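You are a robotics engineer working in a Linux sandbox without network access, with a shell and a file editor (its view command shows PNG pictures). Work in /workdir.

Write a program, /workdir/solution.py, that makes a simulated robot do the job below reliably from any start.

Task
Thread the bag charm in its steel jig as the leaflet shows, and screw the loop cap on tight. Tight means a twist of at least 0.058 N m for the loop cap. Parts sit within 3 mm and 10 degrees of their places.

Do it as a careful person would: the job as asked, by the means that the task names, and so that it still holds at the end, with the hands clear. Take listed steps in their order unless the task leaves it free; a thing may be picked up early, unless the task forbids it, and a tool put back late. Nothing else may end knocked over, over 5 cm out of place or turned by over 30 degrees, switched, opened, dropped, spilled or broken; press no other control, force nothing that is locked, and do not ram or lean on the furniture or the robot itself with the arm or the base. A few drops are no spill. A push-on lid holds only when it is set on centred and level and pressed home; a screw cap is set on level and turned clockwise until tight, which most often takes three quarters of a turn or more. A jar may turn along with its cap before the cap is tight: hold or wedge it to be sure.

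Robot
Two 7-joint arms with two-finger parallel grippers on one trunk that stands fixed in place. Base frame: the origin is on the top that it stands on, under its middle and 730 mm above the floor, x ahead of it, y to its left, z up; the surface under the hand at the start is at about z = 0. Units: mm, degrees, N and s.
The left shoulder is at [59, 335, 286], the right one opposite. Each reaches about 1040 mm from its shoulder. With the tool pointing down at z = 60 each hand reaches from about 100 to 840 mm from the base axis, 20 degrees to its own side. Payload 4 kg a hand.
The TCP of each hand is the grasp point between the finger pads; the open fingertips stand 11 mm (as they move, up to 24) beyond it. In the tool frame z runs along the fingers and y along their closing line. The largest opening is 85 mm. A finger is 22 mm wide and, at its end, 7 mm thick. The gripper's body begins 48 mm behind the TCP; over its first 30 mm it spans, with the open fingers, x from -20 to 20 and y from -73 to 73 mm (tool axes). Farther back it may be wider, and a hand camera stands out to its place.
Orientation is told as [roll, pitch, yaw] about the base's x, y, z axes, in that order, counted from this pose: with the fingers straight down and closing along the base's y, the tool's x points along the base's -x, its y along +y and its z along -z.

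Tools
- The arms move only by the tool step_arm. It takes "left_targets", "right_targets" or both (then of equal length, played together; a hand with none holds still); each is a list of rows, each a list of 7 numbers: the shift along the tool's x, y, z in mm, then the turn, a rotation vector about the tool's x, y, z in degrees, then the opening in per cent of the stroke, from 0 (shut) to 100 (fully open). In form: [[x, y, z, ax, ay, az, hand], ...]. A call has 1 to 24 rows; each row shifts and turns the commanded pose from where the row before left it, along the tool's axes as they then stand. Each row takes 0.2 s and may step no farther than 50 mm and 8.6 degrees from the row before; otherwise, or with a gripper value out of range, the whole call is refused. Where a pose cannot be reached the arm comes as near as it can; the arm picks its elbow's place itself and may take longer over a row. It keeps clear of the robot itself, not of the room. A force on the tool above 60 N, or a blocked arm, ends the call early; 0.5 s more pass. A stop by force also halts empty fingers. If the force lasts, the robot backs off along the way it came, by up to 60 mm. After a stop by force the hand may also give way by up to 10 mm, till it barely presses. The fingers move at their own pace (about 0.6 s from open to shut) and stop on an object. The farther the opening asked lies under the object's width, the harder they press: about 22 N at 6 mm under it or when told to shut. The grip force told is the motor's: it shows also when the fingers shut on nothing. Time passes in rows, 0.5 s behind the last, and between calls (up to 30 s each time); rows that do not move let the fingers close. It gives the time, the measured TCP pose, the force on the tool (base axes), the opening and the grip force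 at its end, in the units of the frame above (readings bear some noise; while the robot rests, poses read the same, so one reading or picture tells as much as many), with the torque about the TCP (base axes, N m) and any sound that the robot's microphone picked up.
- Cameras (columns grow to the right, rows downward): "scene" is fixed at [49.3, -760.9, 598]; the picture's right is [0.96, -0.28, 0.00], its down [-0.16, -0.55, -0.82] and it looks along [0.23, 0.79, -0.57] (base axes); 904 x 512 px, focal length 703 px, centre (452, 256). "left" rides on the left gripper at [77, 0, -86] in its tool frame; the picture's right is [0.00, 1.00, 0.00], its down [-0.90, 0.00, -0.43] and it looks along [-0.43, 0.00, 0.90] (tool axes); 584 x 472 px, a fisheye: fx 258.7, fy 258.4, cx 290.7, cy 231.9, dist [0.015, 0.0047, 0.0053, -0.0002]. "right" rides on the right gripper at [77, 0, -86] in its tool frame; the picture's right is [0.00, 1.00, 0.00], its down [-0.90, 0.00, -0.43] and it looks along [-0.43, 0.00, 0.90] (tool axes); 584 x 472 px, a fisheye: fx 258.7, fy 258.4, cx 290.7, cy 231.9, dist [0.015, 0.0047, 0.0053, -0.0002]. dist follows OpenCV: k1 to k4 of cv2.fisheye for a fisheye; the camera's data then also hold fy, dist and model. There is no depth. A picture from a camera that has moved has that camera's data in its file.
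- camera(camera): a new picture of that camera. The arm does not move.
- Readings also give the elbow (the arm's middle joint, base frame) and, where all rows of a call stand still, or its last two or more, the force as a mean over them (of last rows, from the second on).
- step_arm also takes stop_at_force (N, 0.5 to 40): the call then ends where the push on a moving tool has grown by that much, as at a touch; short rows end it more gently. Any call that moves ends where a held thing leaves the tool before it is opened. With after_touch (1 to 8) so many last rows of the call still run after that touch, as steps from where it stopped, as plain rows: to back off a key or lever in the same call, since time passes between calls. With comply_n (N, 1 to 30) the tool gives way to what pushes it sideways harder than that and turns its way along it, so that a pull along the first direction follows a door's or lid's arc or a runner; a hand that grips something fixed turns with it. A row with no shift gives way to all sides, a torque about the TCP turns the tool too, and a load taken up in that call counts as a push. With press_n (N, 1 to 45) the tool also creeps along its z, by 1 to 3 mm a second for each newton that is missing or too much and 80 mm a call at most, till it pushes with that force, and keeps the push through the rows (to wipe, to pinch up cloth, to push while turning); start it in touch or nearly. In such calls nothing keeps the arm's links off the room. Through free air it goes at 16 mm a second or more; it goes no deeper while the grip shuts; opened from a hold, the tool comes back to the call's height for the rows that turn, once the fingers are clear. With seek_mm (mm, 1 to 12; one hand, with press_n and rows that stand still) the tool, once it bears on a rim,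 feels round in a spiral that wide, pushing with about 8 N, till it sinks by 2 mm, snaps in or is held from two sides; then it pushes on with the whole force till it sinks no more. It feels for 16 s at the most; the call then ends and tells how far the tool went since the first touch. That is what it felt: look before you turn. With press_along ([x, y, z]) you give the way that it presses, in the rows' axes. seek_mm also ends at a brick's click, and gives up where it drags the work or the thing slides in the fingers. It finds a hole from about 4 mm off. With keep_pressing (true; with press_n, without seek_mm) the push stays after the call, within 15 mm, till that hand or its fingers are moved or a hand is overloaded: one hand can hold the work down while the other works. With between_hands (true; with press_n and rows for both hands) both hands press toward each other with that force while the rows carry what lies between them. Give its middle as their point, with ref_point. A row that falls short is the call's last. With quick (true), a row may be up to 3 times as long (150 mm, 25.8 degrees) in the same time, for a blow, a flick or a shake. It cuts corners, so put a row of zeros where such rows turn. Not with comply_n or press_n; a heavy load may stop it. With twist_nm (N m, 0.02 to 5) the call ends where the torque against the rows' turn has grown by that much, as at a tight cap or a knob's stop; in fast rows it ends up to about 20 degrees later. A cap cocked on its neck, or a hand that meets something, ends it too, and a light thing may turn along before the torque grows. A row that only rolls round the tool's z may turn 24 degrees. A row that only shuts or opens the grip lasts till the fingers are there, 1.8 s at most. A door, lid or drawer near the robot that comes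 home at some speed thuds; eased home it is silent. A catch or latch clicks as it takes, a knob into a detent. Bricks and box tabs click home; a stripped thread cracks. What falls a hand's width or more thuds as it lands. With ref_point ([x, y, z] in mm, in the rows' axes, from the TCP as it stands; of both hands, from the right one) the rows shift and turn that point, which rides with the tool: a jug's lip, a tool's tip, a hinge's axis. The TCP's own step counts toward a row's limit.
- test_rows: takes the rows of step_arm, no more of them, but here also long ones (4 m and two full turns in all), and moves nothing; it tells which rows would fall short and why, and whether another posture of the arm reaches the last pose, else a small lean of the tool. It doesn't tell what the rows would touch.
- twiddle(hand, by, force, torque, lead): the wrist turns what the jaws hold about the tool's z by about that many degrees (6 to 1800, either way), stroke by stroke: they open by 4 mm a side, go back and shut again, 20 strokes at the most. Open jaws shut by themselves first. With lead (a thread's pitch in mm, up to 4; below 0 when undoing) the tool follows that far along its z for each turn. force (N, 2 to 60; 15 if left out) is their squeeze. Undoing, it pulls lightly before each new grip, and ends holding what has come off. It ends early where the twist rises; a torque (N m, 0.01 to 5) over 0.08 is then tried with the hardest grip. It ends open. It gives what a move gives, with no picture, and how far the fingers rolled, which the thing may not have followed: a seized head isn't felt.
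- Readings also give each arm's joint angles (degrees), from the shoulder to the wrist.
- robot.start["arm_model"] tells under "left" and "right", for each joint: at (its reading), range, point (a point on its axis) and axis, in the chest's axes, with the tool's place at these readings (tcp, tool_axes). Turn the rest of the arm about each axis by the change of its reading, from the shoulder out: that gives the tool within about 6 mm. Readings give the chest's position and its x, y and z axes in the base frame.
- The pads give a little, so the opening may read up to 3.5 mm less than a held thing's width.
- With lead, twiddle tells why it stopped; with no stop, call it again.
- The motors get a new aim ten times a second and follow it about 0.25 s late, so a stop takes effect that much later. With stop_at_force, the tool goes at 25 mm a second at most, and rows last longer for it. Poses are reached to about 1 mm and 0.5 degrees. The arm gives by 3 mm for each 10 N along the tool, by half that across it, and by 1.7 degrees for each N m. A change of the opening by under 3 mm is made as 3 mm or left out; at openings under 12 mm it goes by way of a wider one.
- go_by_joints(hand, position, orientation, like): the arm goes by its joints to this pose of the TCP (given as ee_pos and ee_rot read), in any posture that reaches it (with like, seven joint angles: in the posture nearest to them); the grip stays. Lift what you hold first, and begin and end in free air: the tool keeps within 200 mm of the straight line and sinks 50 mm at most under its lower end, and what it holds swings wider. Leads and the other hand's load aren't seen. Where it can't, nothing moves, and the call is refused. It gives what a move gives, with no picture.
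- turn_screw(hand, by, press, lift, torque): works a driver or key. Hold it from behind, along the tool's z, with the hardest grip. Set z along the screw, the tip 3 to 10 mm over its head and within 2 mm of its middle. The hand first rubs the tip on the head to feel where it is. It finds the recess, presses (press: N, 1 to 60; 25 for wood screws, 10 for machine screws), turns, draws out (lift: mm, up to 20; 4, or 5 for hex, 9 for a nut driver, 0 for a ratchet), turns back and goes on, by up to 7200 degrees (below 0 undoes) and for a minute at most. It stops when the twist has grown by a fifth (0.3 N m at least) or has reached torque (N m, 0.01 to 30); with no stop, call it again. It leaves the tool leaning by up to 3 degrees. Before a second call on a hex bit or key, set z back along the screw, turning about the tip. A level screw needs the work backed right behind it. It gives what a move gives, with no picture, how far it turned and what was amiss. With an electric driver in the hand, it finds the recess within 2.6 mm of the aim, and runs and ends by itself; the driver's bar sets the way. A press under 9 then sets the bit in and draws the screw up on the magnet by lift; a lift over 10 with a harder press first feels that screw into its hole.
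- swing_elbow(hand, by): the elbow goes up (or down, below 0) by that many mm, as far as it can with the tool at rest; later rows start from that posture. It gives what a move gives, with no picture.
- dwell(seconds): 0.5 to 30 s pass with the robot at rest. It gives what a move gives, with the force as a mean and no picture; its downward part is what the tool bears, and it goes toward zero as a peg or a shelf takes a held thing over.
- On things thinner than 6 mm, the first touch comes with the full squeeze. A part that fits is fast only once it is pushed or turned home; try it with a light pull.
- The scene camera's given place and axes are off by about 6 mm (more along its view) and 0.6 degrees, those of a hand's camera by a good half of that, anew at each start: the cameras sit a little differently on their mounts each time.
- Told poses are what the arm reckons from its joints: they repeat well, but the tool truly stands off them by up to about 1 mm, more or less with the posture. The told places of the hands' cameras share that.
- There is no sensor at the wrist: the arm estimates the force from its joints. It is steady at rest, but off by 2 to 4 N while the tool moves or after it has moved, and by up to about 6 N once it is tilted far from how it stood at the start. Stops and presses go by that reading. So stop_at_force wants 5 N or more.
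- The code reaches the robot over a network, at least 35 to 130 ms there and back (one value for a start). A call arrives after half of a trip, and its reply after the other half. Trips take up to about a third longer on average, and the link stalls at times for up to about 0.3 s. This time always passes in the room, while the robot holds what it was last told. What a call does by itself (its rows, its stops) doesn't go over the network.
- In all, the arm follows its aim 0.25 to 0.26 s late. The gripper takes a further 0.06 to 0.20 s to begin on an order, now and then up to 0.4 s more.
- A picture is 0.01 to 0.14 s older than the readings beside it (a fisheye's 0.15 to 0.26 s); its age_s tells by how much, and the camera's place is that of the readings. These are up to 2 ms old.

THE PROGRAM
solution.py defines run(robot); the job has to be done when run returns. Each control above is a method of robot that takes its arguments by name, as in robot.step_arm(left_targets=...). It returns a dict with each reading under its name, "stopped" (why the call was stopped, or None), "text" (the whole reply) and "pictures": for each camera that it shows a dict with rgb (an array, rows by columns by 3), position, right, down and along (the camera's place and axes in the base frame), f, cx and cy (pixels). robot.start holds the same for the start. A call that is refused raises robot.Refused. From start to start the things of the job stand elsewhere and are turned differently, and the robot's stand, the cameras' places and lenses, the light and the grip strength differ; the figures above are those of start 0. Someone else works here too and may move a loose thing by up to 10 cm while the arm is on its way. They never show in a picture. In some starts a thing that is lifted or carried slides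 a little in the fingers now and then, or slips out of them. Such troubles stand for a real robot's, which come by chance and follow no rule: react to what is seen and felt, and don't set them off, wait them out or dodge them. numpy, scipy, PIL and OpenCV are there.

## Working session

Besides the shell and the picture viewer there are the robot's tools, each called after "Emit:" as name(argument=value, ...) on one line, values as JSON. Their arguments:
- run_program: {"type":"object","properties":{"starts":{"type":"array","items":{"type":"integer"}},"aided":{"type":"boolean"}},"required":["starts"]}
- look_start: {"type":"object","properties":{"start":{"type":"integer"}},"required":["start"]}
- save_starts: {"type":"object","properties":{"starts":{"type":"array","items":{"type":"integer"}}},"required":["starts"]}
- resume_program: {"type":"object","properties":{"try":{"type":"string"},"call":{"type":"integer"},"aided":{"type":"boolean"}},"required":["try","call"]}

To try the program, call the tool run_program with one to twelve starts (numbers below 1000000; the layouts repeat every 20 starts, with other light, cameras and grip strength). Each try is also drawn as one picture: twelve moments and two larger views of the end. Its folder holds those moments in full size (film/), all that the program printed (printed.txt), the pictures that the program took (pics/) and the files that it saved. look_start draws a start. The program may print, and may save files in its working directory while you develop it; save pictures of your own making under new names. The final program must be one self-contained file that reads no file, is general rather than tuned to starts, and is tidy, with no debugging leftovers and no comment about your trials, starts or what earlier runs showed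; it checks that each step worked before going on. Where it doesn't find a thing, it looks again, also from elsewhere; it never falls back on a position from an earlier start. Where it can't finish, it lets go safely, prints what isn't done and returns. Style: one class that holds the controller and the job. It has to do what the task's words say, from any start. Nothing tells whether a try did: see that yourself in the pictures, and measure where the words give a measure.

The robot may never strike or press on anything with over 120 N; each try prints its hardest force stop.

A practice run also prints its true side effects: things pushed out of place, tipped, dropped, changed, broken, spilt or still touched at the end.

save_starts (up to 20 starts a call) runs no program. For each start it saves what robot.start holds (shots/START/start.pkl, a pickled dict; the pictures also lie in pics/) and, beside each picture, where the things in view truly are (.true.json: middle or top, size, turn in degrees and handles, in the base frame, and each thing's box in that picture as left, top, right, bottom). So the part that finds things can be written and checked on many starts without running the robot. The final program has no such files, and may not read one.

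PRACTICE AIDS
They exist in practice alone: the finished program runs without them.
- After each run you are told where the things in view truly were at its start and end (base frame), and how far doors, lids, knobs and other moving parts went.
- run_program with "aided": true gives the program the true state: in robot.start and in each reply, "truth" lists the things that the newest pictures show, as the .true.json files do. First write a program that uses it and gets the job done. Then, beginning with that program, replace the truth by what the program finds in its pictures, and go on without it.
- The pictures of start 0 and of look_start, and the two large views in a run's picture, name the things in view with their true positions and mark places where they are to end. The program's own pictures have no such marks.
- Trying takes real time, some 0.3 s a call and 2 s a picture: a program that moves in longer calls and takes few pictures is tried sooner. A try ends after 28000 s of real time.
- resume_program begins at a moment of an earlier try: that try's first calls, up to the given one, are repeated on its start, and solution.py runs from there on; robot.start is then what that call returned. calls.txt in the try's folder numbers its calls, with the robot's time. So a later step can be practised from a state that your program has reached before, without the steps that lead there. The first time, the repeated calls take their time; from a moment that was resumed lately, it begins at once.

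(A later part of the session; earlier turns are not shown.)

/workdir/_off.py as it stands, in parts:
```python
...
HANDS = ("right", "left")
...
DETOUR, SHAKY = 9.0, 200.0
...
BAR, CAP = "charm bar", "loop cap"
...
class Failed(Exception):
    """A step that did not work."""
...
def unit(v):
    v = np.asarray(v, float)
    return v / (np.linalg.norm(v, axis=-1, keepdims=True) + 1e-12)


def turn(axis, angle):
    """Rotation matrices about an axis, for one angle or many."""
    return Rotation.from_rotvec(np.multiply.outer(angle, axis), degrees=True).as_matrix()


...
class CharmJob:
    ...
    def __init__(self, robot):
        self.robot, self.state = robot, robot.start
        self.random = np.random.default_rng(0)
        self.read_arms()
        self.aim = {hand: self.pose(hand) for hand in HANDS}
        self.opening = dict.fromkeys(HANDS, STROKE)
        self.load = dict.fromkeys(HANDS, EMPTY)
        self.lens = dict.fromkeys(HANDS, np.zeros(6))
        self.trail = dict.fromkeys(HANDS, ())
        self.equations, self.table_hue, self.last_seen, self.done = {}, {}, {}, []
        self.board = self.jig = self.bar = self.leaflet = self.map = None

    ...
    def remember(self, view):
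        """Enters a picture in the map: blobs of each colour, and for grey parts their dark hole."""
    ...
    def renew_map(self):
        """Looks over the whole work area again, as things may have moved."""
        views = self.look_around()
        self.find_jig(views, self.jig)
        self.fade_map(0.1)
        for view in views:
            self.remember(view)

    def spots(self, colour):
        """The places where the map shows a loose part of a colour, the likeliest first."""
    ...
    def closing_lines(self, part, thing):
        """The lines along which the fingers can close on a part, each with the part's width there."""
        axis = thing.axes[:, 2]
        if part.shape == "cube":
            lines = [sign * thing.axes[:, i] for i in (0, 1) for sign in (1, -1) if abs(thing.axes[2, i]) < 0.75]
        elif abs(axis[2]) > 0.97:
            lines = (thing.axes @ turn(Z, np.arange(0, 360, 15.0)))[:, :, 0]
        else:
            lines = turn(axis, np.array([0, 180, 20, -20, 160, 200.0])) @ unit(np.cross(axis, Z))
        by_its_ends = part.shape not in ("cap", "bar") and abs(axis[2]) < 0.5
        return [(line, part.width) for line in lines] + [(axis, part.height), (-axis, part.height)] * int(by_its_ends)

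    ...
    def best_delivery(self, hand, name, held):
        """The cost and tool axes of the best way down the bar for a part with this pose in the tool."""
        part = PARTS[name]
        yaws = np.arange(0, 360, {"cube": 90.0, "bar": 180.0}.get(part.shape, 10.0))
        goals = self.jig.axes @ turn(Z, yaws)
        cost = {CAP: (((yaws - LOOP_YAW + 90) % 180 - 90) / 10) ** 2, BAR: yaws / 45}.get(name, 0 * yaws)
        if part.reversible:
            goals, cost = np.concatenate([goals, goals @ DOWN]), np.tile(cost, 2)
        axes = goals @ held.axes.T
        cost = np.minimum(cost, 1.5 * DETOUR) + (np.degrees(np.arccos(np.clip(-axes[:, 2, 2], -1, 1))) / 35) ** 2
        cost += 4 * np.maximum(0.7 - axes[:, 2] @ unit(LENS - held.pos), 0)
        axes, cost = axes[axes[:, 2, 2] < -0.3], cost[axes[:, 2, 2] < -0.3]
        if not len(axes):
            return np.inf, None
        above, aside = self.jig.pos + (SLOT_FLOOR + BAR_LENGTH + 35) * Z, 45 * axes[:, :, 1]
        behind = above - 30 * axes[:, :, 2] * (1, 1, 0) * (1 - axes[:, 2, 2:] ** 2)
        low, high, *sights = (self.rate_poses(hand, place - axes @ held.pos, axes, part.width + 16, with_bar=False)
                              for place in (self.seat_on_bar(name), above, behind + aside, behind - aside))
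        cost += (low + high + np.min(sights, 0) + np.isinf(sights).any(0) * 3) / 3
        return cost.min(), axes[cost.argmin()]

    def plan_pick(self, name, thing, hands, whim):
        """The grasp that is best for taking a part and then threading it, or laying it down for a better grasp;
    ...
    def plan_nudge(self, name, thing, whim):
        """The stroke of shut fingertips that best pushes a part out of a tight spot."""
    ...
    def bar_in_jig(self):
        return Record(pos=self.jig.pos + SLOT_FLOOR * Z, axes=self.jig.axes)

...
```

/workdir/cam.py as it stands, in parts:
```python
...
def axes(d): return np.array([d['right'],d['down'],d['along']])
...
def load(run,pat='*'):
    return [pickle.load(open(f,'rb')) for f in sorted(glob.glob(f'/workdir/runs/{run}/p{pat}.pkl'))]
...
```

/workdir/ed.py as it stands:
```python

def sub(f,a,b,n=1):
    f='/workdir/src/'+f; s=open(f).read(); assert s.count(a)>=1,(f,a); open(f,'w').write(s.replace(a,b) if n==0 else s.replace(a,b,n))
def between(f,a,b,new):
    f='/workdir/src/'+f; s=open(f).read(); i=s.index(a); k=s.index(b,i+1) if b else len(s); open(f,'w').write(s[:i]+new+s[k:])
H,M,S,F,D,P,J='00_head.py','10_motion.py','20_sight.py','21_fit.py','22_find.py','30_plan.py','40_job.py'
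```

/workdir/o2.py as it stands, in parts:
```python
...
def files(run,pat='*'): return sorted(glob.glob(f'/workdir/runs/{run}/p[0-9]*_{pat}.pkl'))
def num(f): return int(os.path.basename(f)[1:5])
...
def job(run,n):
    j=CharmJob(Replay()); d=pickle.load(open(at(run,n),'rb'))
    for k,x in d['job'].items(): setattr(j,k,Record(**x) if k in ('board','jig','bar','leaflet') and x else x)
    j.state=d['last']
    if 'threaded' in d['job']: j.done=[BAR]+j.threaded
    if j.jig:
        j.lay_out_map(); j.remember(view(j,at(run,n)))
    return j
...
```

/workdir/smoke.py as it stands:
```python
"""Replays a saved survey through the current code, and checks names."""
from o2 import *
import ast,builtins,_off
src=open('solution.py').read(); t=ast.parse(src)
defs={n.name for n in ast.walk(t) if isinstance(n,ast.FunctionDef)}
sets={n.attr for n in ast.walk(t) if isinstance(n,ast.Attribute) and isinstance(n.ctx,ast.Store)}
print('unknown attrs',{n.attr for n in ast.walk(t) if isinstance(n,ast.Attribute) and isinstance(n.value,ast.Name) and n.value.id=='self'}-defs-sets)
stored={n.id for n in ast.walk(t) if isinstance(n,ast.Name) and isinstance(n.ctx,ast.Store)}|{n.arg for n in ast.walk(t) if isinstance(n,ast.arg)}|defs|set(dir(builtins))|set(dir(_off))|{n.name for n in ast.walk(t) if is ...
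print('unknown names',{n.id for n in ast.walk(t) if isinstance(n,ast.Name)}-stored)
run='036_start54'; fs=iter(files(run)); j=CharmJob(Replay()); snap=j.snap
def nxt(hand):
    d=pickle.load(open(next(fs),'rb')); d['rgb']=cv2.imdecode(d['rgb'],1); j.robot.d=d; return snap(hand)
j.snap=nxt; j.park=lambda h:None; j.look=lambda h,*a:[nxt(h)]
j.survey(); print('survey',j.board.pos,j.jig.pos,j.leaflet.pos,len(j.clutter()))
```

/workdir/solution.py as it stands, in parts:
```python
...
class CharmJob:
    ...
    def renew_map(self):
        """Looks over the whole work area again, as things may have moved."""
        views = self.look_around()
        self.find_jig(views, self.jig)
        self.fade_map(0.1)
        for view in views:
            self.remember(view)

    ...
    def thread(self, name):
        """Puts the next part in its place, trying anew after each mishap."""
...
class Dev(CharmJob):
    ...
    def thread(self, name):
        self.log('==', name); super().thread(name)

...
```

```bash
cd /workdir && cat src/dev.py; cat src/dev_init.py; cat src/am.py | cut -c1-200; cat mk_exp.py | head -40; grep -n -E '^ *(120[0-9]|121[0-9]|122[0-9])\b' runs/042_start54/calls.txt | cut -c1-150; head -5 runs/042_start54/calls.txt | cut -c1-200; wc -l runs/042_start{54,68,75}/calls.txt
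```

```text
import contextlib, pickle, time, traceback


class Spy:
    def __init__(self, robot):
        self.r = robot; self.start = robot.start; self.Refused = robot.Refused; self.T = {}; self.n = 0; self.fresh = set()
        self.upd(robot.start); self.last = robot.start; self.cpu = time.process_time()

    def why(self, kw):
        j, h = self.job, kw['hand']; q0 = j.joints(h); g = j.gap(h)
        B = j.arm_balls(h, np.linspace(q0, kw['like'], 60), np.concatenate([j.hand_balls(g), j.finger_balls(g)])); c = j.clearance(h, B)
        return 'stand %.0f column %.0f %.0f other %.0f' % (c[:, :6].min(), *c[:, -3:].min(0)) + ' %s %s %s' % (h, q0.round(), np.round(kw['like']))

    def upd(self, r):
        self.fresh = {t['name'] for t in r.get('truth') or []}
        for t in r.get('truth') or []: self.T[t['name']] = t

    def __getattr__(self, k):
        def call(**kw):
            cpu = time.process_time() - self.cpu
            try: r = getattr(self.r, k)(**kw)
            except self.Refused as e: print('   REFUSED', self.n, self.why(kw)); raise
            self.n += 1; self.upd(r)
            if k == 'go_by_joints':
                key = kw['hand'] + '_joint angles'; dq = abs(np.subtract(r[key], self.last[key])).max(); dt = r['time_s'] - self.last['time_s'] - cpu
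                if dt > dq / 20 + 2.7: print('   SLOW', self.n, '%.0f deg %.1f s' % (dq, dt), 'cpu %.1f' % cpu, self.why(kw))
            if 'left_joint angles' in r: self.last = r; self.cpu = time.process_time()
            if k == 'camera': self.pic = r
            st = r.get('stopped')
            if st and 'as much as was asked' not in st: print('   STOP', self.n, k, st[:120])
            if r.get('heard'): print('   HEARD', self.n, r['heard'])
            if k == 'twiddle' and st: print('   twiddle', self.n, [l for l in r['text'].splitlines() if not l.startswith(('left', 'right', 'chest', 'time'))], r[kw['hand'] + '_joint angles'])
            return r
        return call


class Dev(CharmJob):
    KEEP = True

    def log(self, *a):
        print('%d %.0f' % (self.robot.n, self.state['time_s']), *a)

    def tr(self, name):
        t = self.robot.T.get(name)
        if not t: return None, ''
        c = np.array(t['centre']); y = np.radians(t['yaw'])
        if name == CAP and t['tilt'] < 45: c = c - 6 * Z
        return c, '%sT yaw %d tilt %d' % ('' if name in self.robot.fresh else 'old', t['yaw'], t['tilt'])

    def desc(self, name, f):
        c, s = self.tr(name)
        if name == CAP and c is not None and abs(f.axes[2, 2]) < 0.7: c = c - 6 * f.axes[:, 2]
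        return '%s m %.2f tilt %.0f yaw %.0f err %s %s' % (f.pos, getattr(f, 'mark', 0), np.degrees(np.arccos(np.clip(f.axes[2, 2], -1, 1))), heading(f.axes[:, 0]), None if c is None else f.pos - c, s)

    def snap(self, hand):
        v = super().snap(hand); v.n = self.robot.n
        if self.KEEP:
            r = self.robot.pic; d = dict(r['pictures'][hand]); d['truth'] = r.get('truth'); d['cam'] = hand
            d['tag'] = [f.name for f in traceback.extract_stack() if f.name not in ('snap', 'look', '<listcomp>', 'wrapped')][-1]
            d['last'] = {k: x for k, x in self.state.items() if k not in ('pictures', 'truth')}
            d['job'] = {k: (vars(x) if isinstance(x, Record) else x) for k, x in vars(self).items() if k in ('lens', 'board', 'jig', 'bar', 'leaflet', 'table_hue', 'done', 'equations', 'aim', 'opening')}
            d['rgb'] = cv2.imencode('.png', np.asarray(d['rgb']))[1]
            pickle.dump(d, open(f'p{v.n:04d}_{d["tag"]}.pkl', 'wb'))
        return v

    def survey(self):
        super().survey(); self.log('survey board', self.board.pos, 'jig', self.jig.pos, '%.2f' % self.jig.mark, [self.lens[h][6:8] for h in HANDS])

    def fit_part(self, name, views, near):
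        f = super().fit_part(name, views, near); self.log('  fit', name, [v.n for v in views], self.desc(name, f)); return f

    def shows(self, name, views, found):
        ok = super().shows(name, views, found)
        self.log('  shows', traceback.extract_stack()[-2].name, ok, self.desc(name, found) if len(views) == 1 or not ok else ''); return ok

    def fit_bar(self, views, foot):
        f = super().fit_bar(views, foot); c, s = self.tr(BAR)
        self.log('  bar tip', (f.axes[:, 2] * 127)[:2], 'm %.2f' % f.mark, 'jig', self.jig.pos[:2], '%.1f' % heading(self.jig.axes[:, 0]), '%.2f' % self.jig.mark, c, s); return f

    def plan_pick(self, *a):
        t = time.time(); g = super().plan_pick(*a)
        self.log('  plan %.1f' % g.cost, *((g.hand, 'seat', g.seat, 'z', g.axes[:, 2], 'gap', g.gap) if np.isfinite(g.cost) else ()), '%.1fs' % (time.time() - t)); return g

    def fit_held(self, name, views, held):
        if self.KEEP: pickle.dump((name, [v.n for v in views], vars(held)), open(f'h{views[0].n:04d}.pkl', 'wb'))
        real, held = held, Record(**vars(held))
        try: return super().fit_held(name, views, real)
        finally:
            c, s = self.tr(name); p, A = self.pose(views[0].hand); p0, A0 = views[0].tool; f = self.lastfit
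            self.log('  held', held.pos, '->', (f.pos - p0) @ A0, 'turn', Rotation.from_matrix(A0.T @ f.axes @ held.axes.T).as_rotvec(degrees=True), 'm %.2f' % f.mark, 'true', None if c is None else (c - p) @ A, s)

    def nudge(self, name, thing, stroke):
        super().nudge(name, thing, stroke); self.log('  NUDGE', thing.pos, self.tr(name))

    def insert(self, hand, name, held):
        self.pecks = []
        try: return super().insert(hand, name, held)
        finally: self.log('  pecks', *self.pecks)

    peck_at = None

    def peck(self, hand, name, held, place, sinks):
        self.peck_at = self.mate * (1, 1, 0) + place * Z - self.aim[hand][1] @ held.pos
        try: return super().peck(hand, name, held, place, sinks)
        finally: self.peck_at = None

    def find_mate(self, *a):
        self.mate = super().find_mate(*a); return self.mate

    def keep_hold(self, hand):
        if self.peck_at is not None: self.pecks.append(self.pose(hand)[0] - self.peck_at)
        super().keep_hold(hand)

    def set_down(self, hand, name, *a):
        super().set_down(hand, name, *a); self.log('  SETDOWN', self.tr(name), self.aim[hand][1][:, 2])

    def see_cap(self, views):
        r = super().see_cap(views); self.log('  cap yaw %.0f lean %s' % r, self.tr(CAP), 'jig', self.jig.pos, self.tr('beading jig')); return r

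    def refit(self, name, views, *a, **k):
        f = self.lastfit = super().refit(name, views, *a, **k)
        if traceback.extract_stack()[-2].name == 'pick': self.log('  hover', self.desc(name, f))
        return f

    def feel(self, hand):
        r = super().feel(hand); self.log('  feel', hand, r[:3], r[5], self.gap(hand), self.pose(hand)[0]); return r

    def thread(self, name):
        self.log('==', name); super().thread(name)

    def tighten_cap(self, hand):
        self.log('== tighten', self.tr(CAP)); super().tighten_cap(hand); self.log('tight', self.tr(CAP))


def run(robot):
    np.set_printoptions(precision=1, suppress=True, linewidth=250)
    with open('log.txt', 'w', buffering=1) as f, contextlib.redirect_stdout(f):
        j = Dev(Spy(robot)); j.robot.job = j; t = time.process_time()
        try: j.work()
        except Exception: traceback.print_exc(file=f)
        j.log('END cpu %.0f' % (time.process_time() - t))

    def __init__(self, robot):
        self.robot, self.state = robot, robot.start
        self.read_arms()
        self.lens = {h: np.zeros(14) for h in HANDS}; self.equations={}; self.table_hue={}
        self.board = self.jig = self.bar = self.leaflet = None
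        self.things = {}
        self.threaded = []
        self.random = np.random.default_rng(0)
AM={'left': {'at': [-12.54, 28.86, -43.8, 85.81, 20.48, 73.5, 146.45], 'range': [[-175.0, 175.0], [-126.0, 126.0], [-175.0, 175.0], [2.0, 145.0], [-175.0, 175.0], [-117.0, 117.0], [-175.0, 175.0]], 'p
import sys,glob,pickle,base64
run,call=sys.argv[1],int(sys.argv[2])
fs=[f for f in sorted(glob.glob(f'runs/{run}/p[0-9]*.pkl')) if int(f.split('/p')[-1][:4])<=call]
d=pickle.load(open(fs[-1],'rb'))['job']
src=''.join(open(f).read() for f in sorted(glob.glob('src/[0-4]*.py')))+open('src/dev.py').read()+'\n'+open('src/am.py').read()
src+=f'''
STATE={base64.b64encode(pickle.dumps(d))!r}
def run(robot):
    import base64
    np.set_printoptions(precision=1, suppress=True, linewidth=250)
    with open('log.txt','w',buffering=1) as f, contextlib.redirect_stdout(f):
        robot.start=dict(robot.dwell(seconds=0.5)); robot.start['arm_model']=AM
        j=Dev(Spy(robot)); j.robot.job=j; j.robot.n={call}+1
        for k,x in pickle.loads(base64.b64decode(STATE)).items():
            if k not in ('aim','opening'): setattr(j,k,Record(**x) if k in ('board','jig','bar','leaflet') and x else x)
        j.opening={{h:(0.0 if j.state[h+'_grasp_force']>8 else min(j.gap(h),STROKE)) for h in HANDS}}
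        j.lay_out_map()
        try: exp(j,j.robot)
        except Exception: traceback.print_exc(file=f)
def show(j,tag,h=None):
    T=j.robot.T
    j.log(tag,*[(n[:4],T[n]['centre'],T[n]['yaw'],T[n]['tilt']) for n in ('beading jig','charm bar','loop cap') if n in j.robot.fresh],*((j.pose(h)[0],j.state[h+'_ft_force'],j.state[h+'_ft_torque'][2],j.joints(h).round()) if h else ()))
'''+sys.stdin.read()
open('solution.py','w').write(src)
1200:1200 2652.7 s step_arm
1201:1201 2654.0 s step_arm
1202:1202 2655.2 s go_by_joints
1203:1203 2657.3 s go_by_joints
1204:1204 2659.4 s step_arm
1205:1205 2660.4 s step_arm
1206:1206 2661.9 s step_arm
1207:1207 2663.3 s step_arm
1208:1208 2666.8 s go_by_joints
1209:1209 2668.2 s step_arm
1210:1210 2669.2 s dwell
1211:1211 2669.2 s camera
1212:1212 2674.6 s go_by_joints
1213:1213 2675.7 s dwell
1214:1214 2675.7 s camera
1215:1215 2685.5 s go_by_joints
1216:1216 2686.7 s go_by_joints
1217:1217 2687.7 s dwell
1218:1218 2687.8 s camera
1219:1219 2700.4 s go_by_joints
1220:1220 2701.4 s dwell
1221:1221 2701.4 s camera
1222:1222 2706.7 s go_by_joints
1223:1223 2710.3 s go_by_joints
1224:1224 2711.4 s dwell
1225:1225 2711.4 s camera
1226:1226 2720.1 s go_by_joints
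1227:1227 2721.2 s dwell
1228:1228 2721.2 s camera
1229:1229 2725.3 s go_by_joints
1 7.6 s go_by_joints
2 15.6 s go_by_joints
3 16.7 s dwell
4 16.7 s camera
5 17.8 s dwell
  2378 runs/042_start54/calls.txt
  2856 runs/042_start68/calls.txt
  1395 runs/042_start75/calls.txt
  6629 total
```

```bash
cd /workdir && cat > ft3.py <<'E'
from o2 import *
K=int(sys.argv[1])
run=['042_start54','042_start75'][K]
j=job(run,num(files(run)[11])); j.state=pickle.load(open(files(run)[1],'rb'))['last']; j.done=[BAR]; j.bar=j.bar_in_jig()
rng=np.random.default_rng(K)
for a in range(-10*K,121,20):
  for name in ('teal bead','brass cube'):
    s=1 if K==0 else -1
    r=54.5 if name=='teal bead' else 56
    th=Record(pos=turn(Z,float(s*a))@(r,0,8.5 if name=='teal bead' else 7),axes=Rotation.random(random_state=rng).as_matrix() if name=='teal bead' else turn(Z,rng.uniform(0,90)))
    log=[]
    for step in range(7):
        g=j.plan_pick(name,th,HANDS,0)
        if g.cost<SHAKY: log.append('GRASP %.0f'%g.cost); break
        n=j.plan_nudge(name,th,0)
        if np.isfinite(n.cost): th.pos=th.pos+0.7*n.way; log.append('nudge%s(%.0f) %s'%('*'*int(np.isfinite(g.cost)),n.cost,th.pos[:2].round()))
        elif np.isfinite(g.cost): th.pos=th.pos-40*g.axes[:,2]*(1,1,0); log.append('drag %s'%th.pos[:2].round())
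        else: log.append('STUCK'); break
    print(s*a,name,*log,flush=True)
E
(python3 ft3.py 0 > a0.txt 2>&1 & python3 ft3.py 1 > a1.txt 2>&1; wait); cat a0.txt a1.txt
```

```text
0 teal bead nudge(20) [61. 26.] nudge(-1) [80.  7.] GRASP 10
0 brass cube drag [83. -8.] GRASP 10
20 teal bead nudge(9) [65. -4.] nudge(2) [71. 21.] nudge*(-1) [78. -4.] nudge(-2) [78. 22.] nudge*(4) [71. -3.] nudge(0) [71. 23.] nudge*(-1) [78. -3.]
20 brass cube nudge(15) [66. -4.] GRASP 8
40 teal bead nudge(-2) [65. 22.] nudge(2) [78. -1.] nudge*(-2) [78. 25.] nudge(23) [55. 39.] nudge(-6) [42. 62.] nudge(-10) [19. 75.] nudge(-11) [-0. 94.]
40 brass cube nudge*(2) [66. 23.] nudge*(5) [47. 42.] nudge*(-5) [70. 28.] GRASP 5
60 teal bead nudge(-1) [ 4. 60.] nudge(-6) [-21.  67.] GRASP 23
60 brass cube nudge*(1) [51. 35.] GRASP 18
80 teal bead nudge(-3) [-14.  67.] nudge(-5) [-39.  74.] nudge(-7) [-20.  93.] nudge(-15) [ -2. 111.] GRASP 4
80 brass cube nudge(1) [-13.  68.] nudge(0) [-39.  75.] nudge(-7) [-20.  94.] GRASP 2
100 teal bead nudge(2) [17. 54.] nudge(-4) [-6. 67.] GRASP 6
100 brass cube nudge(6) [17. 55.] nudge(-3) [-6. 68.] nudge(-4) [-32.  75.] nudge(-8) [-13.  94.] GRASP 1
120 teal bead STUCK
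120 brass cube STUCK
10 teal bead nudge(22) [ 61. -16.] nudge*(-0) [ 61. -43.] GRASP 11
10 brass cube nudge*(20) [ 62. -16.] nudge*(4) [75.  7.] GRASP 7
-10 teal bead nudge*(18) [ 61. -35.] nudge(-7) [ 84. -22.] GRASP 23
-10 brass cube nudge*(21) [55. 17.] nudge*(14) [68. -6.] GRASP 8
-30 teal bead nudge(5) [60. -4.] nudge(1) [ 67. -30.] nudge(-8) [ 90. -17.] nudge(-11) [113.  -3.] nudge*(-11) [107.  22.] GRASP 23
-30 brass cube nudge*(10) [62. -5.] nudge*(6) [ 69. -31.] GRASP 5
-50 teal bead nudge(-1) [ 58. -28.] nudge*(-6) [ 77. -10.] GRASP 9
-50 brass cube nudge(2) [ 59. -30.] nudge*(-5) [ 78. -11.] GRASP 8
-70 teal bead nudge(2) [ 42. -38.] nudge(-2) [ 65. -25.] nudge(-7) [84. -6.] nudge*(-8) [ 90. -31.] nudge*(-12) [113. -18.] GRASP 5
-70 brass cube nudge(7) [ -4. -66.] GRASP 3
-90 teal bead nudge(8) [-26. -61.] nudge(12) [-52. -61.] nudge(9) [-78. -68.] nudge(5) [-52. -61.] nudge(8) [-78. -68.] nudge(5) [-52. -61.] nudge(9) [-78. -68.]
-90 brass cube nudge(2) [ 27. -56.] nudge(-5) [ 50. -43.] nudge(-7) [ 73. -29.] nudge*(-9) [ 98. -23.] GRASP 3
-110 teal bead nudge(11) [-45. -51.] nudge(21) [-68. -38.] STUCK
-110 brass cube nudge(14) [-46. -53.] nudge(23) [-69. -39.] STUCK
```

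```bash
cd /workdir && cat > e.py <<'E'
from ed import *
sub(P,'''            lines = turn(axis, np.array([0, 180, 20, -20, 160, 200.0])) @ unit(np.cross(axis, Z))
''','''            lines = list(turn(axis, np.array([0, 180, 20, -20, 160, 200.0])) @ unit(np.cross(axis, Z)))
            if part.shape == "ball":
                lines += [line for line in turn(Z, np.arange(0, 360, 22.5)) @ lines[0] if 0.01 < abs(line @ axis) < 0.8]
''')
sub(P,'''        axes, cost = axes[axes[:, 2, 2] < -0.3], cost[axes[:, 2, 2] < -0.3]
        if not len(axes):
            return np.inf, None
''','''        axes, cost = axes[axes[:, 2, 2] < -0.3], cost[axes[:, 2, 2] < -0.3]
        if not len(axes) or abs(held.axes[1, 2]) > 0.08:
            return np.inf, None
''')
E
python3 e.py; (python3 ft3.py 0 > a0.txt 2>&1 & python3 ft3.py 1 > a1.txt 2>&1; wait); grep teal a0.txt a1.txt; grep -h "bar tip" runs/04[2]*/log.txt | head -3; for f in runs/0{36,39,42}*/log.txt; do grep -m1 "bar tip" $f | cut -c1-50; done
```

```text
a0.txt:0 teal bead nudge*(20) [61. 26.] GRASP 19
a0.txt:20 teal bead nudge(9) [65. -4.] GRASP 29
a0.txt:40 teal bead nudge*(-2) [65. 22.] GRASP 15
a0.txt:60 teal bead nudge*(-1) [ 4. 60.] nudge*(-6) [-21.  67.] GRASP 23
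a0.txt:80 teal bead nudge(-4) [-14.  67.] GRASP 15
a0.txt:100 teal bead nudge(2) [17. 54.] nudge*(-4) [-6. 67.] GRASP 6
a0.txt:120 teal bead STUCK
a1.txt:10 teal bead nudge*(23) [ 61. -16.] nudge*(1) [ 61. -43.] GRASP 11
a1.txt:-10 teal bead nudge*(18) [ 61. -35.] GRASP 18
a1.txt:-30 teal bead nudge(5) [60. -4.] nudge*(0) [ 67. -30.] GRASP 19
a1.txt:-50 teal bead nudge*(-2) [ 58. -28.] GRASP 27
a1.txt:-70 teal bead nudge(2) [ 42. -38.] nudge*(-3) [ 65. -25.] GRASP 15
a1.txt:-90 teal bead nudge(9) [-26. -61.] nudge(12) [-52. -61.] nudge(9) [-78. -68.] nudge(6) [-52. -61.] nudge(9) [-78. -68.] nudge(5) [-52. -61.] nudge(9) [-78. -68.]
a1.txt:-110 teal bead nudge(11) [-45. -51.] nudge(22) [-68. -38.] STUCK
40 94   bar tip [-0.1 -1.4] m 1.04 jig [185.8  41.9] 0.1 1.22 [278. 166.  72.] T yaw -90 tilt 0
85 185   bar tip [-0.5 -0.6] m 1.50 jig [185.8  41.4] 0.3 1.50 [186.  41.  84.] T yaw -90 tilt 0
183 398   bar tip [-1.5 -0.7] m 1.14 jig [186.   41.5] -0.2 1.19 [186.  41.  84.] T yaw -90 tilt 0
39 120   bar tip [0.2 0. ] m 1.18 jig [236.2  91. 
39 126   bar tip [ 1.  -0.5] m 1.05 jig [286.4 -58
40 97   bar tip [-0.3 -1.5] m 1.01 jig [185.9  41.
40 104   bar tip [ 0.4 -2.1] m 1.22 jig [235.3 -58
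39 121   bar tip [ 0.2 -0.5] m 1.47 jig [236.   -8
39 119   bar tip [ 0.1 -0.4] m 1.10 jig [286.3  41
40 105   bar tip [ 0.9 -0.6] m 1.24 jig [236.  -59
39 119   bar tip [ 0.4 -0.4] m 1.31 jig [286.6  41
39 122   bar tip [0.3 0.1] m 1.10 jig [336.   -8.7
39 116   bar tip [1.7 0.4] m 0.99 jig [286.   91.5
39 120   bar tip [0.6 1. ] m 1.04 jig [335.7  -8.9
39 121   bar tip [ 1.1 -0.3] m 1.06 jig [236.3  40
40 98   bar tip [-0.4 -0.7] m 1.07 jig [185.9  41.
39 120   bar tip [ 0.3 -0.1] m 1.19 jig [235.8  -8
39 124   bar tip [0.5 0.8] m 1.37 jig [336.   -9.4
39 122   bar tip [0.  0.1] m 1.41 jig [285.8  40.5
40 102   bar tip [ 0.2 -0.6] m 1.09 jig [185.5  41
40 100   bar tip [0.7 0. ] m 1.08 jig [185.7  40.7
39 122   bar tip [0.6 1. ] m 1.36 jig [185.4 -59.8
39 120   bar tip [0.8 0.3] m 1.19 jig [335.9  41. 
40 94   bar tip [-0.1 -1.4] m 1.04 jig [185.8  41.
39 120   bar tip [-0.2 -0.1] m 1.44 jig [336.2  -9
40 99   bar tip [0.4 0.4] m 1.11 jig [185.8  40.7]
39 120   bar tip [0.4 1. ] m 1.40 jig [185.5 -60. 
39 119   bar tip [0.4 0.9] m 1.08 jig [286.3  41.6
40 119   bar tip [0.1 0.7] m 1.23 jig [235.6  90.8
39 121   bar tip [-0.1 -0.7] m 1.48 jig [285.4 -58
39 117   bar tip [0.1 1.1] m 1.23 jig [235.3 -59.2
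```

```bash
cd /workdir && cat > e.py <<'E'
from ed import *
sub(P,'if 0.01 < abs(line @ axis) < 0.8]','if 0.13 < abs(line @ axis) < 0.8]')
sub(J,'''            self.remember(view)
            raise Failed("it no longer lies where it was seen")
''','''            # The part may have been moved. If it is found at the same place again, only this view of it is poor.
            seen, doubted, self.doubted = thing, self.doubted, thing.pos
            if np.linalg.norm(thing.pos - doubted) > 3:
                self.remember(view)
                raise Failed("it is not to be seen where it lay")
''')
sub(H,'''        self.equations, self.table_hue, self.last_seen, self.done = {}, {}, {}, []
''','''        self.equations, self.table_hue, self.last_seen, self.doubted, self.done = {}, {}, {}, np.inf, []
''')
E
python3 e.py; grep -h "fit aluminium" runs/0{36,39,42}*/log.txt | awk '{print}' | grep -v "tilt 0$" | cut -c1-170; grep -l "165" runs/042_start54/log.txt
```

```text
101 241   fit aluminium cube [95, 98, 101] [281.9 149.7   7. ] m 1.16 tilt 90 yaw -144 err [0.9 0.7 0. ] T yaw 35 tilt 90
128 314   fit aluminium cube [122, 125, 128] [281.1 199.    7. ] m 1.10 tilt 89 yaw 35 err [1.1 1.  0. ] T yaw -90 tilt 90
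105 250   fit aluminium cube [99, 102, 105] [ 298.1 -209.3    7. ] m 1.35 tilt 90 yaw 108 err [ 0.1 -0.3  0. ] T yaw -114 tilt 90
151 392   fit aluminium cube [145, 148, 151] [ 298.  -209.3    7. ] m 1.19 tilt 90 yaw 161 err [ 0.  -0.3  0. ] T yaw -114 tilt 90
191 481   fit aluminium cube [185, 188, 191] [215.6 -94.1   7. ] m 1.05 tilt 90 yaw 0 err [-0.4 -0.1  0. ] T yaw 88 tilt 90
1268 3312   fit aluminium cube [1262, 1265, 1268] [ 205.8 -113.4   16. ] m 1.07 tilt 0 yaw 155 err [  28.8 -635.4    9. ] T yaw -25 tilt 90
1280 3345   fit aluminium cube [1272, 1276, 1280] [311.1  59.7  16. ] m 0.81 tilt 165 yaw -50 err [ 134.1 -462.3    9. ] T yaw -25 tilt 90
1349 3500   fit aluminium cube [1343, 1346, 1349] [ 205.7 -113.8   16. ] m 1.05 tilt 0 yaw -25 err [  28.7 -635.8    9. ] T yaw -25 tilt 90
1360 3527   fit aluminium cube [1353, 1357, 1360] [313.5  63.4  16. ] m 0.71 tilt 0 yaw 83 err [ 136.5 -458.6    9. ] T yaw -25 tilt 90
1369 3551   fit aluminium cube [1363, 1366, 1369] [314.3  51.8  17.5] m 1.52 tilt 18 yaw -68 err [ 137.3 -470.2   10.5] T yaw -25 tilt 90
1392 3594   fit aluminium cube [1385, 1388, 1392] [284.4 -75.9  16. ] m 0.37 tilt 180 yaw -74 err [ 107.4 -597.9    9. ] T yaw -25 tilt 90
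405 1009   fit aluminium cube [399, 402, 405] [ 273.8 -300.1    7. ] m 1.38 tilt 90 yaw 5 err [-0.2 -0.1  0. ] T yaw 95 tilt 90
208 559   fit aluminium cube [200, 204, 208] [320.6 121.5  16. ] m 1.89 tilt 90 yaw 151 err [-0.4  0.5  0. ] T yaw -29 tilt 90
237 625   fit aluminium cube [229, 233, 237] [282.2 152.7  16. ] m 1.88 tilt 90 yaw -60 err [ 0.2 -0.3  0. ] T yaw -60 tilt 90
285 765   fit aluminium cube [277, 281, 285] [282. 153.  16.] m 1.99 tilt 90 yaw -73 err [-0. -0.  0.] T yaw -60 tilt 90
333 907   fit aluminium cube [325, 329, 333] [282.4 152.9  16. ] m 2.12 tilt 91 yaw -154 err [ 0.4 -0.1  0. ] T yaw -60 tilt 90
381 1063   fit aluminium cube [373, 377, 381] [282.1 152.7  16. ] m 1.94 tilt 90 yaw 120 err [ 0.1 -0.3  0. ] T yaw -60 tilt 90
429 1201   fit aluminium cube [421, 425, 429] [281.9 153.2  16. ] m 2.08 tilt 90 yaw 9 err [-0.1  0.2  0. ] T yaw -60 tilt 90
529 1540   fit aluminium cube [521, 525, 529] [503.5 174.5   7. ] m 1.75 tilt 180 yaw -169 err [-0.5 -0.5  0. ] T yaw -79 tilt 180
560 1622   fit aluminium cube [552, 556, 560] [404.6  81.   16. ] m 1.64 tilt 90 yaw -25 err [-0.4  0.   0. ] T yaw 30 tilt 90
606 1755   fit aluminium cube [598, 602, 606] [404.5  81.3  16. ] m 1.64 tilt 90 yaw -84 err [-0.5  0.3  0. ] T yaw 30 tilt 90
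652 1889   fit aluminium cube [644, 648, 652] [404.8  81.1  16. ] m 1.78 tilt 89 yaw 127 err [-0.2  0.1  0. ] T yaw 30 tilt 90
698 2035   fit aluminium cube [690, 694, 698] [415.3  69.9  16. ] m 1.68 tilt 88 yaw -161 err [ 0.3 -0.1  0. ] T yaw 18 tilt 90
743 2178   fit aluminium cube [736, 740, 743] [416.9  68.5  16. ] m 1.67 tilt 90 yaw -161 err [-0.1  0.5  0. ] T yaw 19 tilt 90
768 2250   fit aluminium cube [760, 764, 768] [409.3  35.6  16. ] m 1.62 tilt 89 yaw 166 err [0.3 0.6 0. ] T yaw -15 tilt 90
814 2398   fit aluminium cube [806, 810, 814] [418.   36.5  16. ] m 1.52 tilt 90 yaw 25 err [-0.   0.5  0. ] T yaw -11 tilt 90
859 2545   fit aluminium cube [852, 856, 859] [426.7  40.7  16. ] m 1.60 tilt 90 yaw 17 err [-0.3  0.7  0. ] T yaw -9 tilt 90
882 2614   fit aluminium cube [874, 878, 882] [402.2  14.9  16. ] m 1.74 tilt 90 yaw -45 err [ 0.2 -0.1  0. ] T yaw -46 tilt 90
906 2682   fit aluminium cube [899, 903, 906] [427.6  37.2  16. ] m 1.66 tilt 90 yaw -43 err [-0.4  0.2  0. ] T yaw -43 tilt 90
935 2740   fit aluminium cube [927, 931, 935] [404.  -63.3  16. ] m 1.35 tilt 0 yaw 150 err [-0.  -0.3  0. ] T yaw -30 tilt 90
972 2860   fit aluminium cube [965, 968, 972] [404.  -63.6  16. ] m 1.41 tilt 90 yaw 0 err [ 0.  -0.6  0. ] T yaw -30 tilt 90
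165 362   fit aluminium cube [157, 161, 165] [247.1  66.4  16. ] m 1.38 tilt 0 yaw -178 err [0.1 0.4 0. ] T yaw -88 tilt 90
297 594   fit aluminium cube [291, 294, 297] [274.9   2.   16. ] m 1.50 tilt 90 yaw 90 err [-0.1  0.   0. ] T yaw -150 tilt 90
326 660   fit aluminium cube [318, 322, 326] [273.3 -34.7  16. ] m 1.66 tilt 90 yaw -91 err [-0.7  0.3  0. ] T yaw 0 tilt 90
374 778   fit aluminium cube [366, 370, 374] [273.6 -34.6  16. ] m 1.67 tilt 90 yaw -43 err [-0.4  0.4  0. ] T yaw 0 tilt 90
396 832   fit aluminium cube [389, 392, 396] [247.6 -64.2  16. ] m 1.64 tilt 90 yaw -94 err [-0.4 -0.2  0. ] T yaw -3 tilt 90
445 947   fit aluminium cube [438, 441, 445] [247.7 -64.3  16. ] m 1.58 tilt 90 yaw 23 err [-0.3 -0.3  0. ] T yaw -3 tilt 90
494 1062   fit aluminium cube [487, 490, 494] [247.7 -64.1  16. ] m 1.59 tilt 90 yaw 179 err [-0.3 -0.1  0. ] T yaw -3 tilt 90
543 1177   fit aluminium cube [536, 540, 543] [248.3 -64.3  16. ] m 1.56 tilt 89 yaw 176 err [ 0.3 -0.3  0. ] T yaw -3 tilt 90
591 1290   fit aluminium cube [584, 587, 591] [247.7 -64.2  16. ] m 1.72 tilt 90 yaw -3 err [-0.3 -0.2  0. ] T yaw -3 tilt 90
640 1407   fit aluminium cube [633, 637, 640] [248.1 -64.6  16. ] m 1.72 tilt 89 yaw 177 err [ 0.1 -0.6  0. ] T yaw -3 tilt 90
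688 1519   fit aluminium cube [681, 684, 688] [247.8 -64.2  16. ] m 1.66 tilt 90 yaw -3 err [-0.2 -0.2  0. ] T yaw -3 tilt 90
737 1634   fit aluminium cube [730, 733, 737] [247.8 -64.2  16. ] m 1.71 tilt 90 yaw -3 err [-0.2 -0.2  0. ] T yaw -3 tilt 90
759 1690   fit aluminium cube [753, 756, 759] [224.5 -92.   16. ] m 1.63 tilt 89 yaw 135 err [-0.5  0.   0. ] T yaw -44 tilt 90
786 1753   fit aluminium cube [780, 783, 786] [ 238.  -214.3    7. ] m 1.10 tilt 90 yaw -39 err [-0.  -0.3  0. ] T yaw 90 tilt 90
289 753   fit aluminium cube [281, 285, 289] [377.8  17.   16. ] m 2.30 tilt 179 yaw -101 err [-0.2  0.   0. ] T yaw 169 tilt 180
319 826   fit aluminium cube [312, 315, 319] [279.8  58.3  16. ] m 1.94 tilt 179 yaw 90 err [-0.2  0.3  0. ] T yaw 0 tilt 180
351 902   fit aluminium cube [343, 347, 351] [387.7  58.8  16. ] m 1.94 tilt 90 yaw -149 err [-0.3 -0.2  0. ] T yaw 1 tilt 90
1081 2619   fit aluminium cube [1074, 1077, 1081] [324.4 215.2   7. ] m 1.67 tilt 90 yaw 92 err [ 0.4 -0.8  0. ] T yaw 1 tilt 90
1108 2686   fit aluminium cube [1100, 1104, 1108] [324.2 184.4   7. ] m 1.85 tilt 90 yaw -90 err [ 0.2 -0.6  0. ] T yaw -101 tilt 90
1156 2796   fit aluminium cube [1148, 1152, 1156] [324.1 184.6   7. ] m 1.58 tilt 90 yaw 90 err [ 0.1 -0.4  0. ] T yaw -101 tilt 90
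1204 2908   fit aluminium cube [1196, 1200, 1204] [324.2 184.3   7. ] m 1.60 tilt 90 yaw -1 err [ 0.2 -0.7  0. ] T yaw -101 tilt 90
1231 2970   fit aluminium cube [1223, 1227, 1231] [323.3 153.4   7. ] m 1.51 tilt 90 yaw 91 err [ 0.3 -0.6  0. ] T yaw 90 tilt 90
1258 3037   fit aluminium cube [1250, 1254, 1258] [331.5 124.1   7. ] m 1.82 tilt 90 yaw 106 err [ 0.5 -0.9  0. ] T yaw -87 tilt 90
1284 3097   fit aluminium cube [1276, 1280, 1284] [336.6  89.5   7. ] m 1.66 tilt 90 yaw -79 err [ 0.6 -1.5  0. ] T yaw -54 tilt 90
1310 3160   fit aluminium cube [1302, 1306, 1310] [341.8  55.6   7. ] m 1.72 tilt 90 yaw -75 err [-0.2 -1.4  0. ] T yaw 120 tilt 90
1337 3224   fit aluminium cube [1329, 1333, 1337] [332.   93.6   7. ] m 1.71 tilt 90 yaw -79 err [ 0.  -1.4  0. ] T yaw 101 tilt 90
1363 3286   fit aluminium cube [1355, 1359, 1363] [337.4  58.8   7. ] m 1.70 tilt 90 yaw -79 err [ 0.4 -1.2  0. ] T yaw -79 tilt 90
1393 3359   fit aluminium cube [1385, 1389, 1393] [273.7 -36.1  16. ] m 1.66 tilt 90 yaw 29 err [-0.3 -0.1  0. ] T yaw 180 tilt 90
1442 3482   fit aluminium cube [1434, 1438, 1442] [273.9 -36.2  16. ] m 1.62 tilt 89 yaw 136 err [-0.1 -0.2  0. ] T yaw 180 tilt 90
1489 3599   fit aluminium cube [1481, 1485, 1489] [273.8 -35.9  16. ] m 1.68 tilt 90 yaw 29 err [-0.2  0.1  0. ] T yaw 180 tilt 90
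1538 3723   fit aluminium cube [1530, 1534, 1538] [273.8 -36.2  16. ] m 1.66 tilt 88 yaw 111 err [-0.2 -0.2  0. ] T yaw 180 tilt 90
1563 3781   fit aluminium cube [1555, 1559, 1563] [307.8 -26.3  16. ] m 1.67 tilt 90 yaw 105 err [-0.2 -0.3  0. ] T yaw 180 tilt 90
247 621   fit aluminium cube [239, 243, 247] [230.5 -42.8  16. ] m 1.89 tilt 179 yaw -16 err [-0.5 -0.8  0. ] T yaw -15 tilt 180
212 546   fit aluminium cube [203, 207, 212] [230.8 149.   16. ] m 1.81 tilt 90 yaw 22 err [-0.2 -0.   0. ] T yaw -158 tilt 90
235 614   fit aluminium cube [227, 231, 235] [269.7 158.1  16. ] m 1.82 tilt 90 yaw -169 err [-0.3  0.1  0. ] T yaw -168 tilt 90
265 674   fit aluminium cube [257, 261, 265] [323.4 123.2  16. ] m 1.83 tilt 90 yaw 137 err [-0.6  0.2  0. ] T yaw -150 tilt 90
158 419   fit aluminium cube [152, 155, 158] [281.3 148.8   7. ] m 1.40 tilt 90 yaw 49 err [ 0.3 -0.2  0. ] T yaw 35 tilt 90
215 583   fit aluminium cube [207, 211, 215] [262.6 -62.6  26. ] m 1.93 tilt 91 yaw 19 err [-0.4  0.4 -2. ] T yaw 83 tilt 90
240 652   fit aluminium cube [233, 236, 240] [268.4 -28.7  26. ] m 1.79 tilt 90 yaw 77 err [-0.6  0.3 -2. ] T yaw 76 tilt 90
264 706   fit aluminium cube [256, 260, 264] [282.   -2.2  16. ] m 1.70 tilt 90 yaw 0 err [0.  0.8 0. ] T yaw -3 tilt 90
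294 765   fit aluminium cube [286, 290, 294] [229.9   9.4  16. ] m 1.85 tilt 90 yaw -121 err [-0.1  0.4  0. ] T yaw -3 tilt 90
239 616   fit aluminium cube [231, 235, 239] [ 335.9 -106.9   16. ] m 1.93 tilt 180 yaw -178 err [-0.1 -0.9  0. ] T yaw 93 tilt 180
273 698   fit aluminium cube [265, 269, 273] [321.9   9.   16. ] m 1.76 tilt 90 yaw 160 err [-1.1  0.   0. ] T yaw 171 tilt 90
runs/042_start54/log.txt
```

```bash
cd /workdir && awk '$1>=1081 && $1<=1395' runs/042_start68/log.txt | grep -v shows | cut -c1-170; grep survey runs/042_start68/log.txt
```

```text
1081 2619   fit aluminium cube [1074, 1077, 1081] [324.4 215.2   7. ] m 1.67 tilt 90 yaw 92 err [ 0.4 -0.8  0. ] T yaw 1 tilt 90
1081 2619   fit pink bead [1074, 1077, 1081] [324.9 215.1   8.4] m 1.30 tilt 178 yaw -137 err [132.9 -41.9   3.4] T yaw -108 tilt 0
1081 2619   plan inf 0.2s
1083 2625   plan inf 0.1s
1094 2652   NUDGE [324.4 215.2   7. ] (array([324., 185.,   7.]), 'T yaw -101 tilt 90')
1108 2686   fit aluminium cube [1100, 1104, 1108] [324.2 184.4   7. ] m 1.85 tilt 90 yaw -90 err [ 0.2 -0.6  0. ] T yaw -101 tilt 90
1108 2686   fit pink bead [1100, 1104, 1108] [324.2 184.8   8.5] m 1.42 tilt 180 yaw -43 err [132.2 -72.2   3.5] T yaw -108 tilt 0
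1108 2686   plan inf 0.2s
1110 2692   plan 8.1 right seat [ 9.2  0.  22.2] z [ 0.7  0.  -0.7] gap 30.0 0.2s
1115 2700   hover [324.  184.7   7. ] m 0.42 tilt 90 yaw -90 err [-0.  -0.3  0. ] T yaw -101 tilt 90
1156 2796   fit aluminium cube [1148, 1152, 1156] [324.1 184.6   7. ] m 1.58 tilt 90 yaw 90 err [ 0.1 -0.4  0. ] T yaw -101 tilt 90
1156 2796   fit pink bead [1148, 1152, 1156] [324.1 184.5   8.5] m 1.13 tilt 179 yaw -164 err [132.1 -72.5   3.5] T yaw -108 tilt 0
1156 2796   plan inf 0.2s
1158 2802   plan 7.8 right seat [ 8.2  0.  21.2] z [ 0.7  0.  -0.7] gap 30.0 0.2s
1163 2810   hover [324.1 184.8   7. ] m 0.29 tilt 90 yaw 90 err [ 0.1 -0.2  0. ] T yaw -101 tilt 90
1204 2908   fit aluminium cube [1196, 1200, 1204] [324.2 184.3   7. ] m 1.60 tilt 90 yaw -1 err [ 0.2 -0.7  0. ] T yaw -101 tilt 90
1204 2908   fit pink bead [1196, 1200, 1204] [324.2 184.1   8.2] m 1.13 tilt 0 yaw 161 err [132.2 -72.9   3.2] T yaw -108 tilt 0
1204 2908   plan inf 0.2s
1206 2914   plan 8.9 right seat [ 8.2  0.  21.2] z [ 0.7  0.  -0.7] gap 30.0 0.1s
1217 2940   NUDGE [324.2 184.3   7. ] (array([323., 154.,   7.]), 'T yaw 90 tilt 90')
1231 2970   fit aluminium cube [1223, 1227, 1231] [323.3 153.4   7. ] m 1.51 tilt 90 yaw 91 err [ 0.3 -0.6  0. ] T yaw 90 tilt 90
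1231 2970   fit pink bead [1223, 1227, 1231] [323.2 153.6   9.4] m 1.15 tilt 1 yaw 9 err [ 131.2 -103.4    4.4] T yaw -108 tilt 0
1231 2970   plan inf 0.2s
1233 2976   plan 10.1 right seat [ 9.2  0.  22.2] z [ 0.7  0.  -0.7] gap 20.0 0.2s
1244 3004   NUDGE [323.3 153.4   7. ] (array([331., 125.,   7.]), 'T yaw -87 tilt 90')
1258 3037   fit aluminium cube [1250, 1254, 1258] [331.5 124.1   7. ] m 1.82 tilt 90 yaw 106 err [ 0.5 -0.9  0. ] T yaw -87 tilt 90
1258 3037   fit pink bead [1250, 1254, 1258] [331.2 124.    8.8] m 1.21 tilt 178 yaw 108 err [ 139.2 -133.     3.8] T yaw -108 tilt 0
1258 3037   plan inf 0.2s
1260 3042   plan 11.6 right seat [-9.2  0.  22.2] z [ 0.7  0.2 -0.7] gap 30.0 0.2s
1271 3065   NUDGE [331.5 124.1   7. ] (array([336.,  91.,   7.]), 'T yaw -54 tilt 90')
1284 3097   fit aluminium cube [1276, 1280, 1284] [336.6  89.5   7. ] m 1.66 tilt 90 yaw -79 err [ 0.6 -1.5  0. ] T yaw -54 tilt 90
1284 3097   fit pink bead [1276, 1280, 1284] [336.4  89.5   8.9] m 1.08 tilt 178 yaw -45 err [ 144.4 -167.5    3.9] T yaw -108 tilt 0
1284 3097   plan inf 0.2s
1286 3103   plan 249.8 right seat [-1.3  0.  23.3] z [ 0.5  0.1 -0.9] gap 20.0 0.3s
1297 3126   NUDGE [336.6  89.5   7. ] (array([342.,  57.,   7.]), 'T yaw 120 tilt 90')
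1310 3160   fit aluminium cube [1302, 1306, 1310] [341.8  55.6   7. ] m 1.72 tilt 90 yaw -75 err [-0.2 -1.4  0. ] T yaw 120 tilt 90
1310 3160   fit pink bead [1302, 1306, 1310] [342.   56.2   9.2] m 1.18 tilt 180 yaw 21 err [ 150.  -200.8    4.2] T yaw -108 tilt 0
1310 3160   plan 23.0 left seat [-7.   0.  18.5] z [ 0. -0. -1.] gap 30.0 0.4s
1312 3165   plan 22.2 right seat [-7.   0.  18.5] z [ 0. -0. -1.] gap 30.0 0.3s
1323 3192   NUDGE [341.8  55.6   7. ] (array([332.,  95.,   7.]), 'T yaw 101 tilt 90')
1337 3224   fit aluminium cube [1329, 1333, 1337] [332.   93.6   7. ] m 1.71 tilt 90 yaw -79 err [ 0.  -1.4  0. ] T yaw 101 tilt 90
1337 3224   fit pink bead [1329, 1333, 1337] [331.8  93.5   8.9] m 1.11 tilt 180 yaw -99 err [ 139.8 -163.5    3.9] T yaw -108 tilt 0
1337 3224   plan 21.9 left seat [ 0.   0.  18.5] z [ 0. -0. -1.] gap 20.0 0.5s
1339 3230   plan 21.5 right seat [ 1.6  0.  19.6] z [ 0.1  0.  -1. ] gap 30.0 1.0s
1350 3254   NUDGE [332.   93.6   7. ] (array([337.,  60.,   7.]), 'T yaw -79 tilt 90')
1363 3286   fit aluminium cube [1355, 1359, 1363] [337.4  58.8   7. ] m 1.70 tilt 90 yaw -79 err [ 0.4 -1.2  0. ] T yaw -79 tilt 90
1363 3286   fit pink bead [1355, 1359, 1363] [338.   59.7   9.9] m 1.13 tilt 162 yaw -37 err [ 146.  -197.3    4.9] T yaw -108 tilt 0
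1363 3286   plan 22.0 left seat [ 0.  0. 20.] z [ 0.  0. -1.] gap 30.0 0.3s
1365 3291   plan 22.3 right seat [ 0.   0.  18.5] z [ 0.  0. -1.] gap 20.0 0.5s
1370 3303   hover [337.3  59.8   7. ] m 1.81 tilt 90 yaw -78 err [ 0.3 -0.2  0. ] T yaw -79 tilt 90
1382 3332   SETDOWN (array([274., -36.,  16.]), 'T yaw 180 tilt 90') [ 0.1 -0.1 -1. ]
1393 3359   fit aluminium cube [1385, 1389, 1393] [273.7 -36.1  16. ] m 1.66 tilt 90 yaw 29 err [-0.3 -0.1  0. ] T yaw 180 tilt 90
1393 3359   fit pink bead [1385, 1389, 1393] [273.9 -35.8  18.3] m 1.46 tilt 180 yaw 11 err [  81.9 -292.8   13.3] T yaw -108 tilt 0
1393 3359   plan 5.9 right seat [ 7.1  0.  20.1] z [-0.3  0.6 -0.7] gap 20.0 0.2s
1394 3364   plan 6.7 left seat [ 7.1  0.  20.1] z [-0.3  0.6 -0.7] gap 20.0 0.2s
32 84 survey board [205.7  40.4   0. ] jig [185.8  40.7   0. ] 1.41 [array([205.7,  40.1]), array([205.7,  40.7])]
```

```bash
cd /workdir && grep -n "PLACED" runs/042_start75/log.txt | tail -2; sed -n 436,450p runs/042_start75/calls.txt; python3 mk_exp.py 042_start75 510 <<'E'
def exp(j,r):
    j.renew_map(); j.thread('brass cube')
E
python3 -m py_compile solution.py; python3 smoke.py; sed -n 500,514p runs/042_start75/calls.txt
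```

```text
59:321 798   SETDOWN PLACED [101.5   2.9 185. ] 2
86:480 1175   SETDOWN PLACED [-10.3   6.8 185. ] 2
436 1080.0 s step_arm
437 1083.0 s step_arm
438 1083.9 s step_arm
439 1086.5 s step_arm
440 1088.9 s go_by_joints
441 1091.2 s go_by_joints
442 1092.5 s step_arm
443 1093.6 s dwell
444 1093.7 s camera
445 1096.6 s go_by_joints
446 1097.7 s dwell
447 1097.7 s camera
448 1100.0 s go_by_joints
449 1103.4 s go_by_joints
450 1104.5 s dwell
unknown attrs {'KEEP'}
unknown names {'contextlib', 'time', 'base64', 'traceback', 'pickle', 'Spy', 'Dev'}
survey [205.8   41.87   0.  ] [185.87  41.98   0.  ] [365.11  91.05   0.  ] 10
500 1237.6 s go_by_joints
501 1238.6 s dwell
502 1238.7 s camera
503 1243.5 s go_by_joints
504 1244.6 s dwell
505 1244.6 s camera
506 1246.6 s go_by_joints
507 1247.7 s dwell
508 1247.7 s camera
509 1256.2 s go_by_joints
510 1258.8 s go_by_joints
511 1266.1 s go_by_joints
512 1267.2 s dwell
513 1267.2 s camera
514 1270.7 s go_by_joints
```

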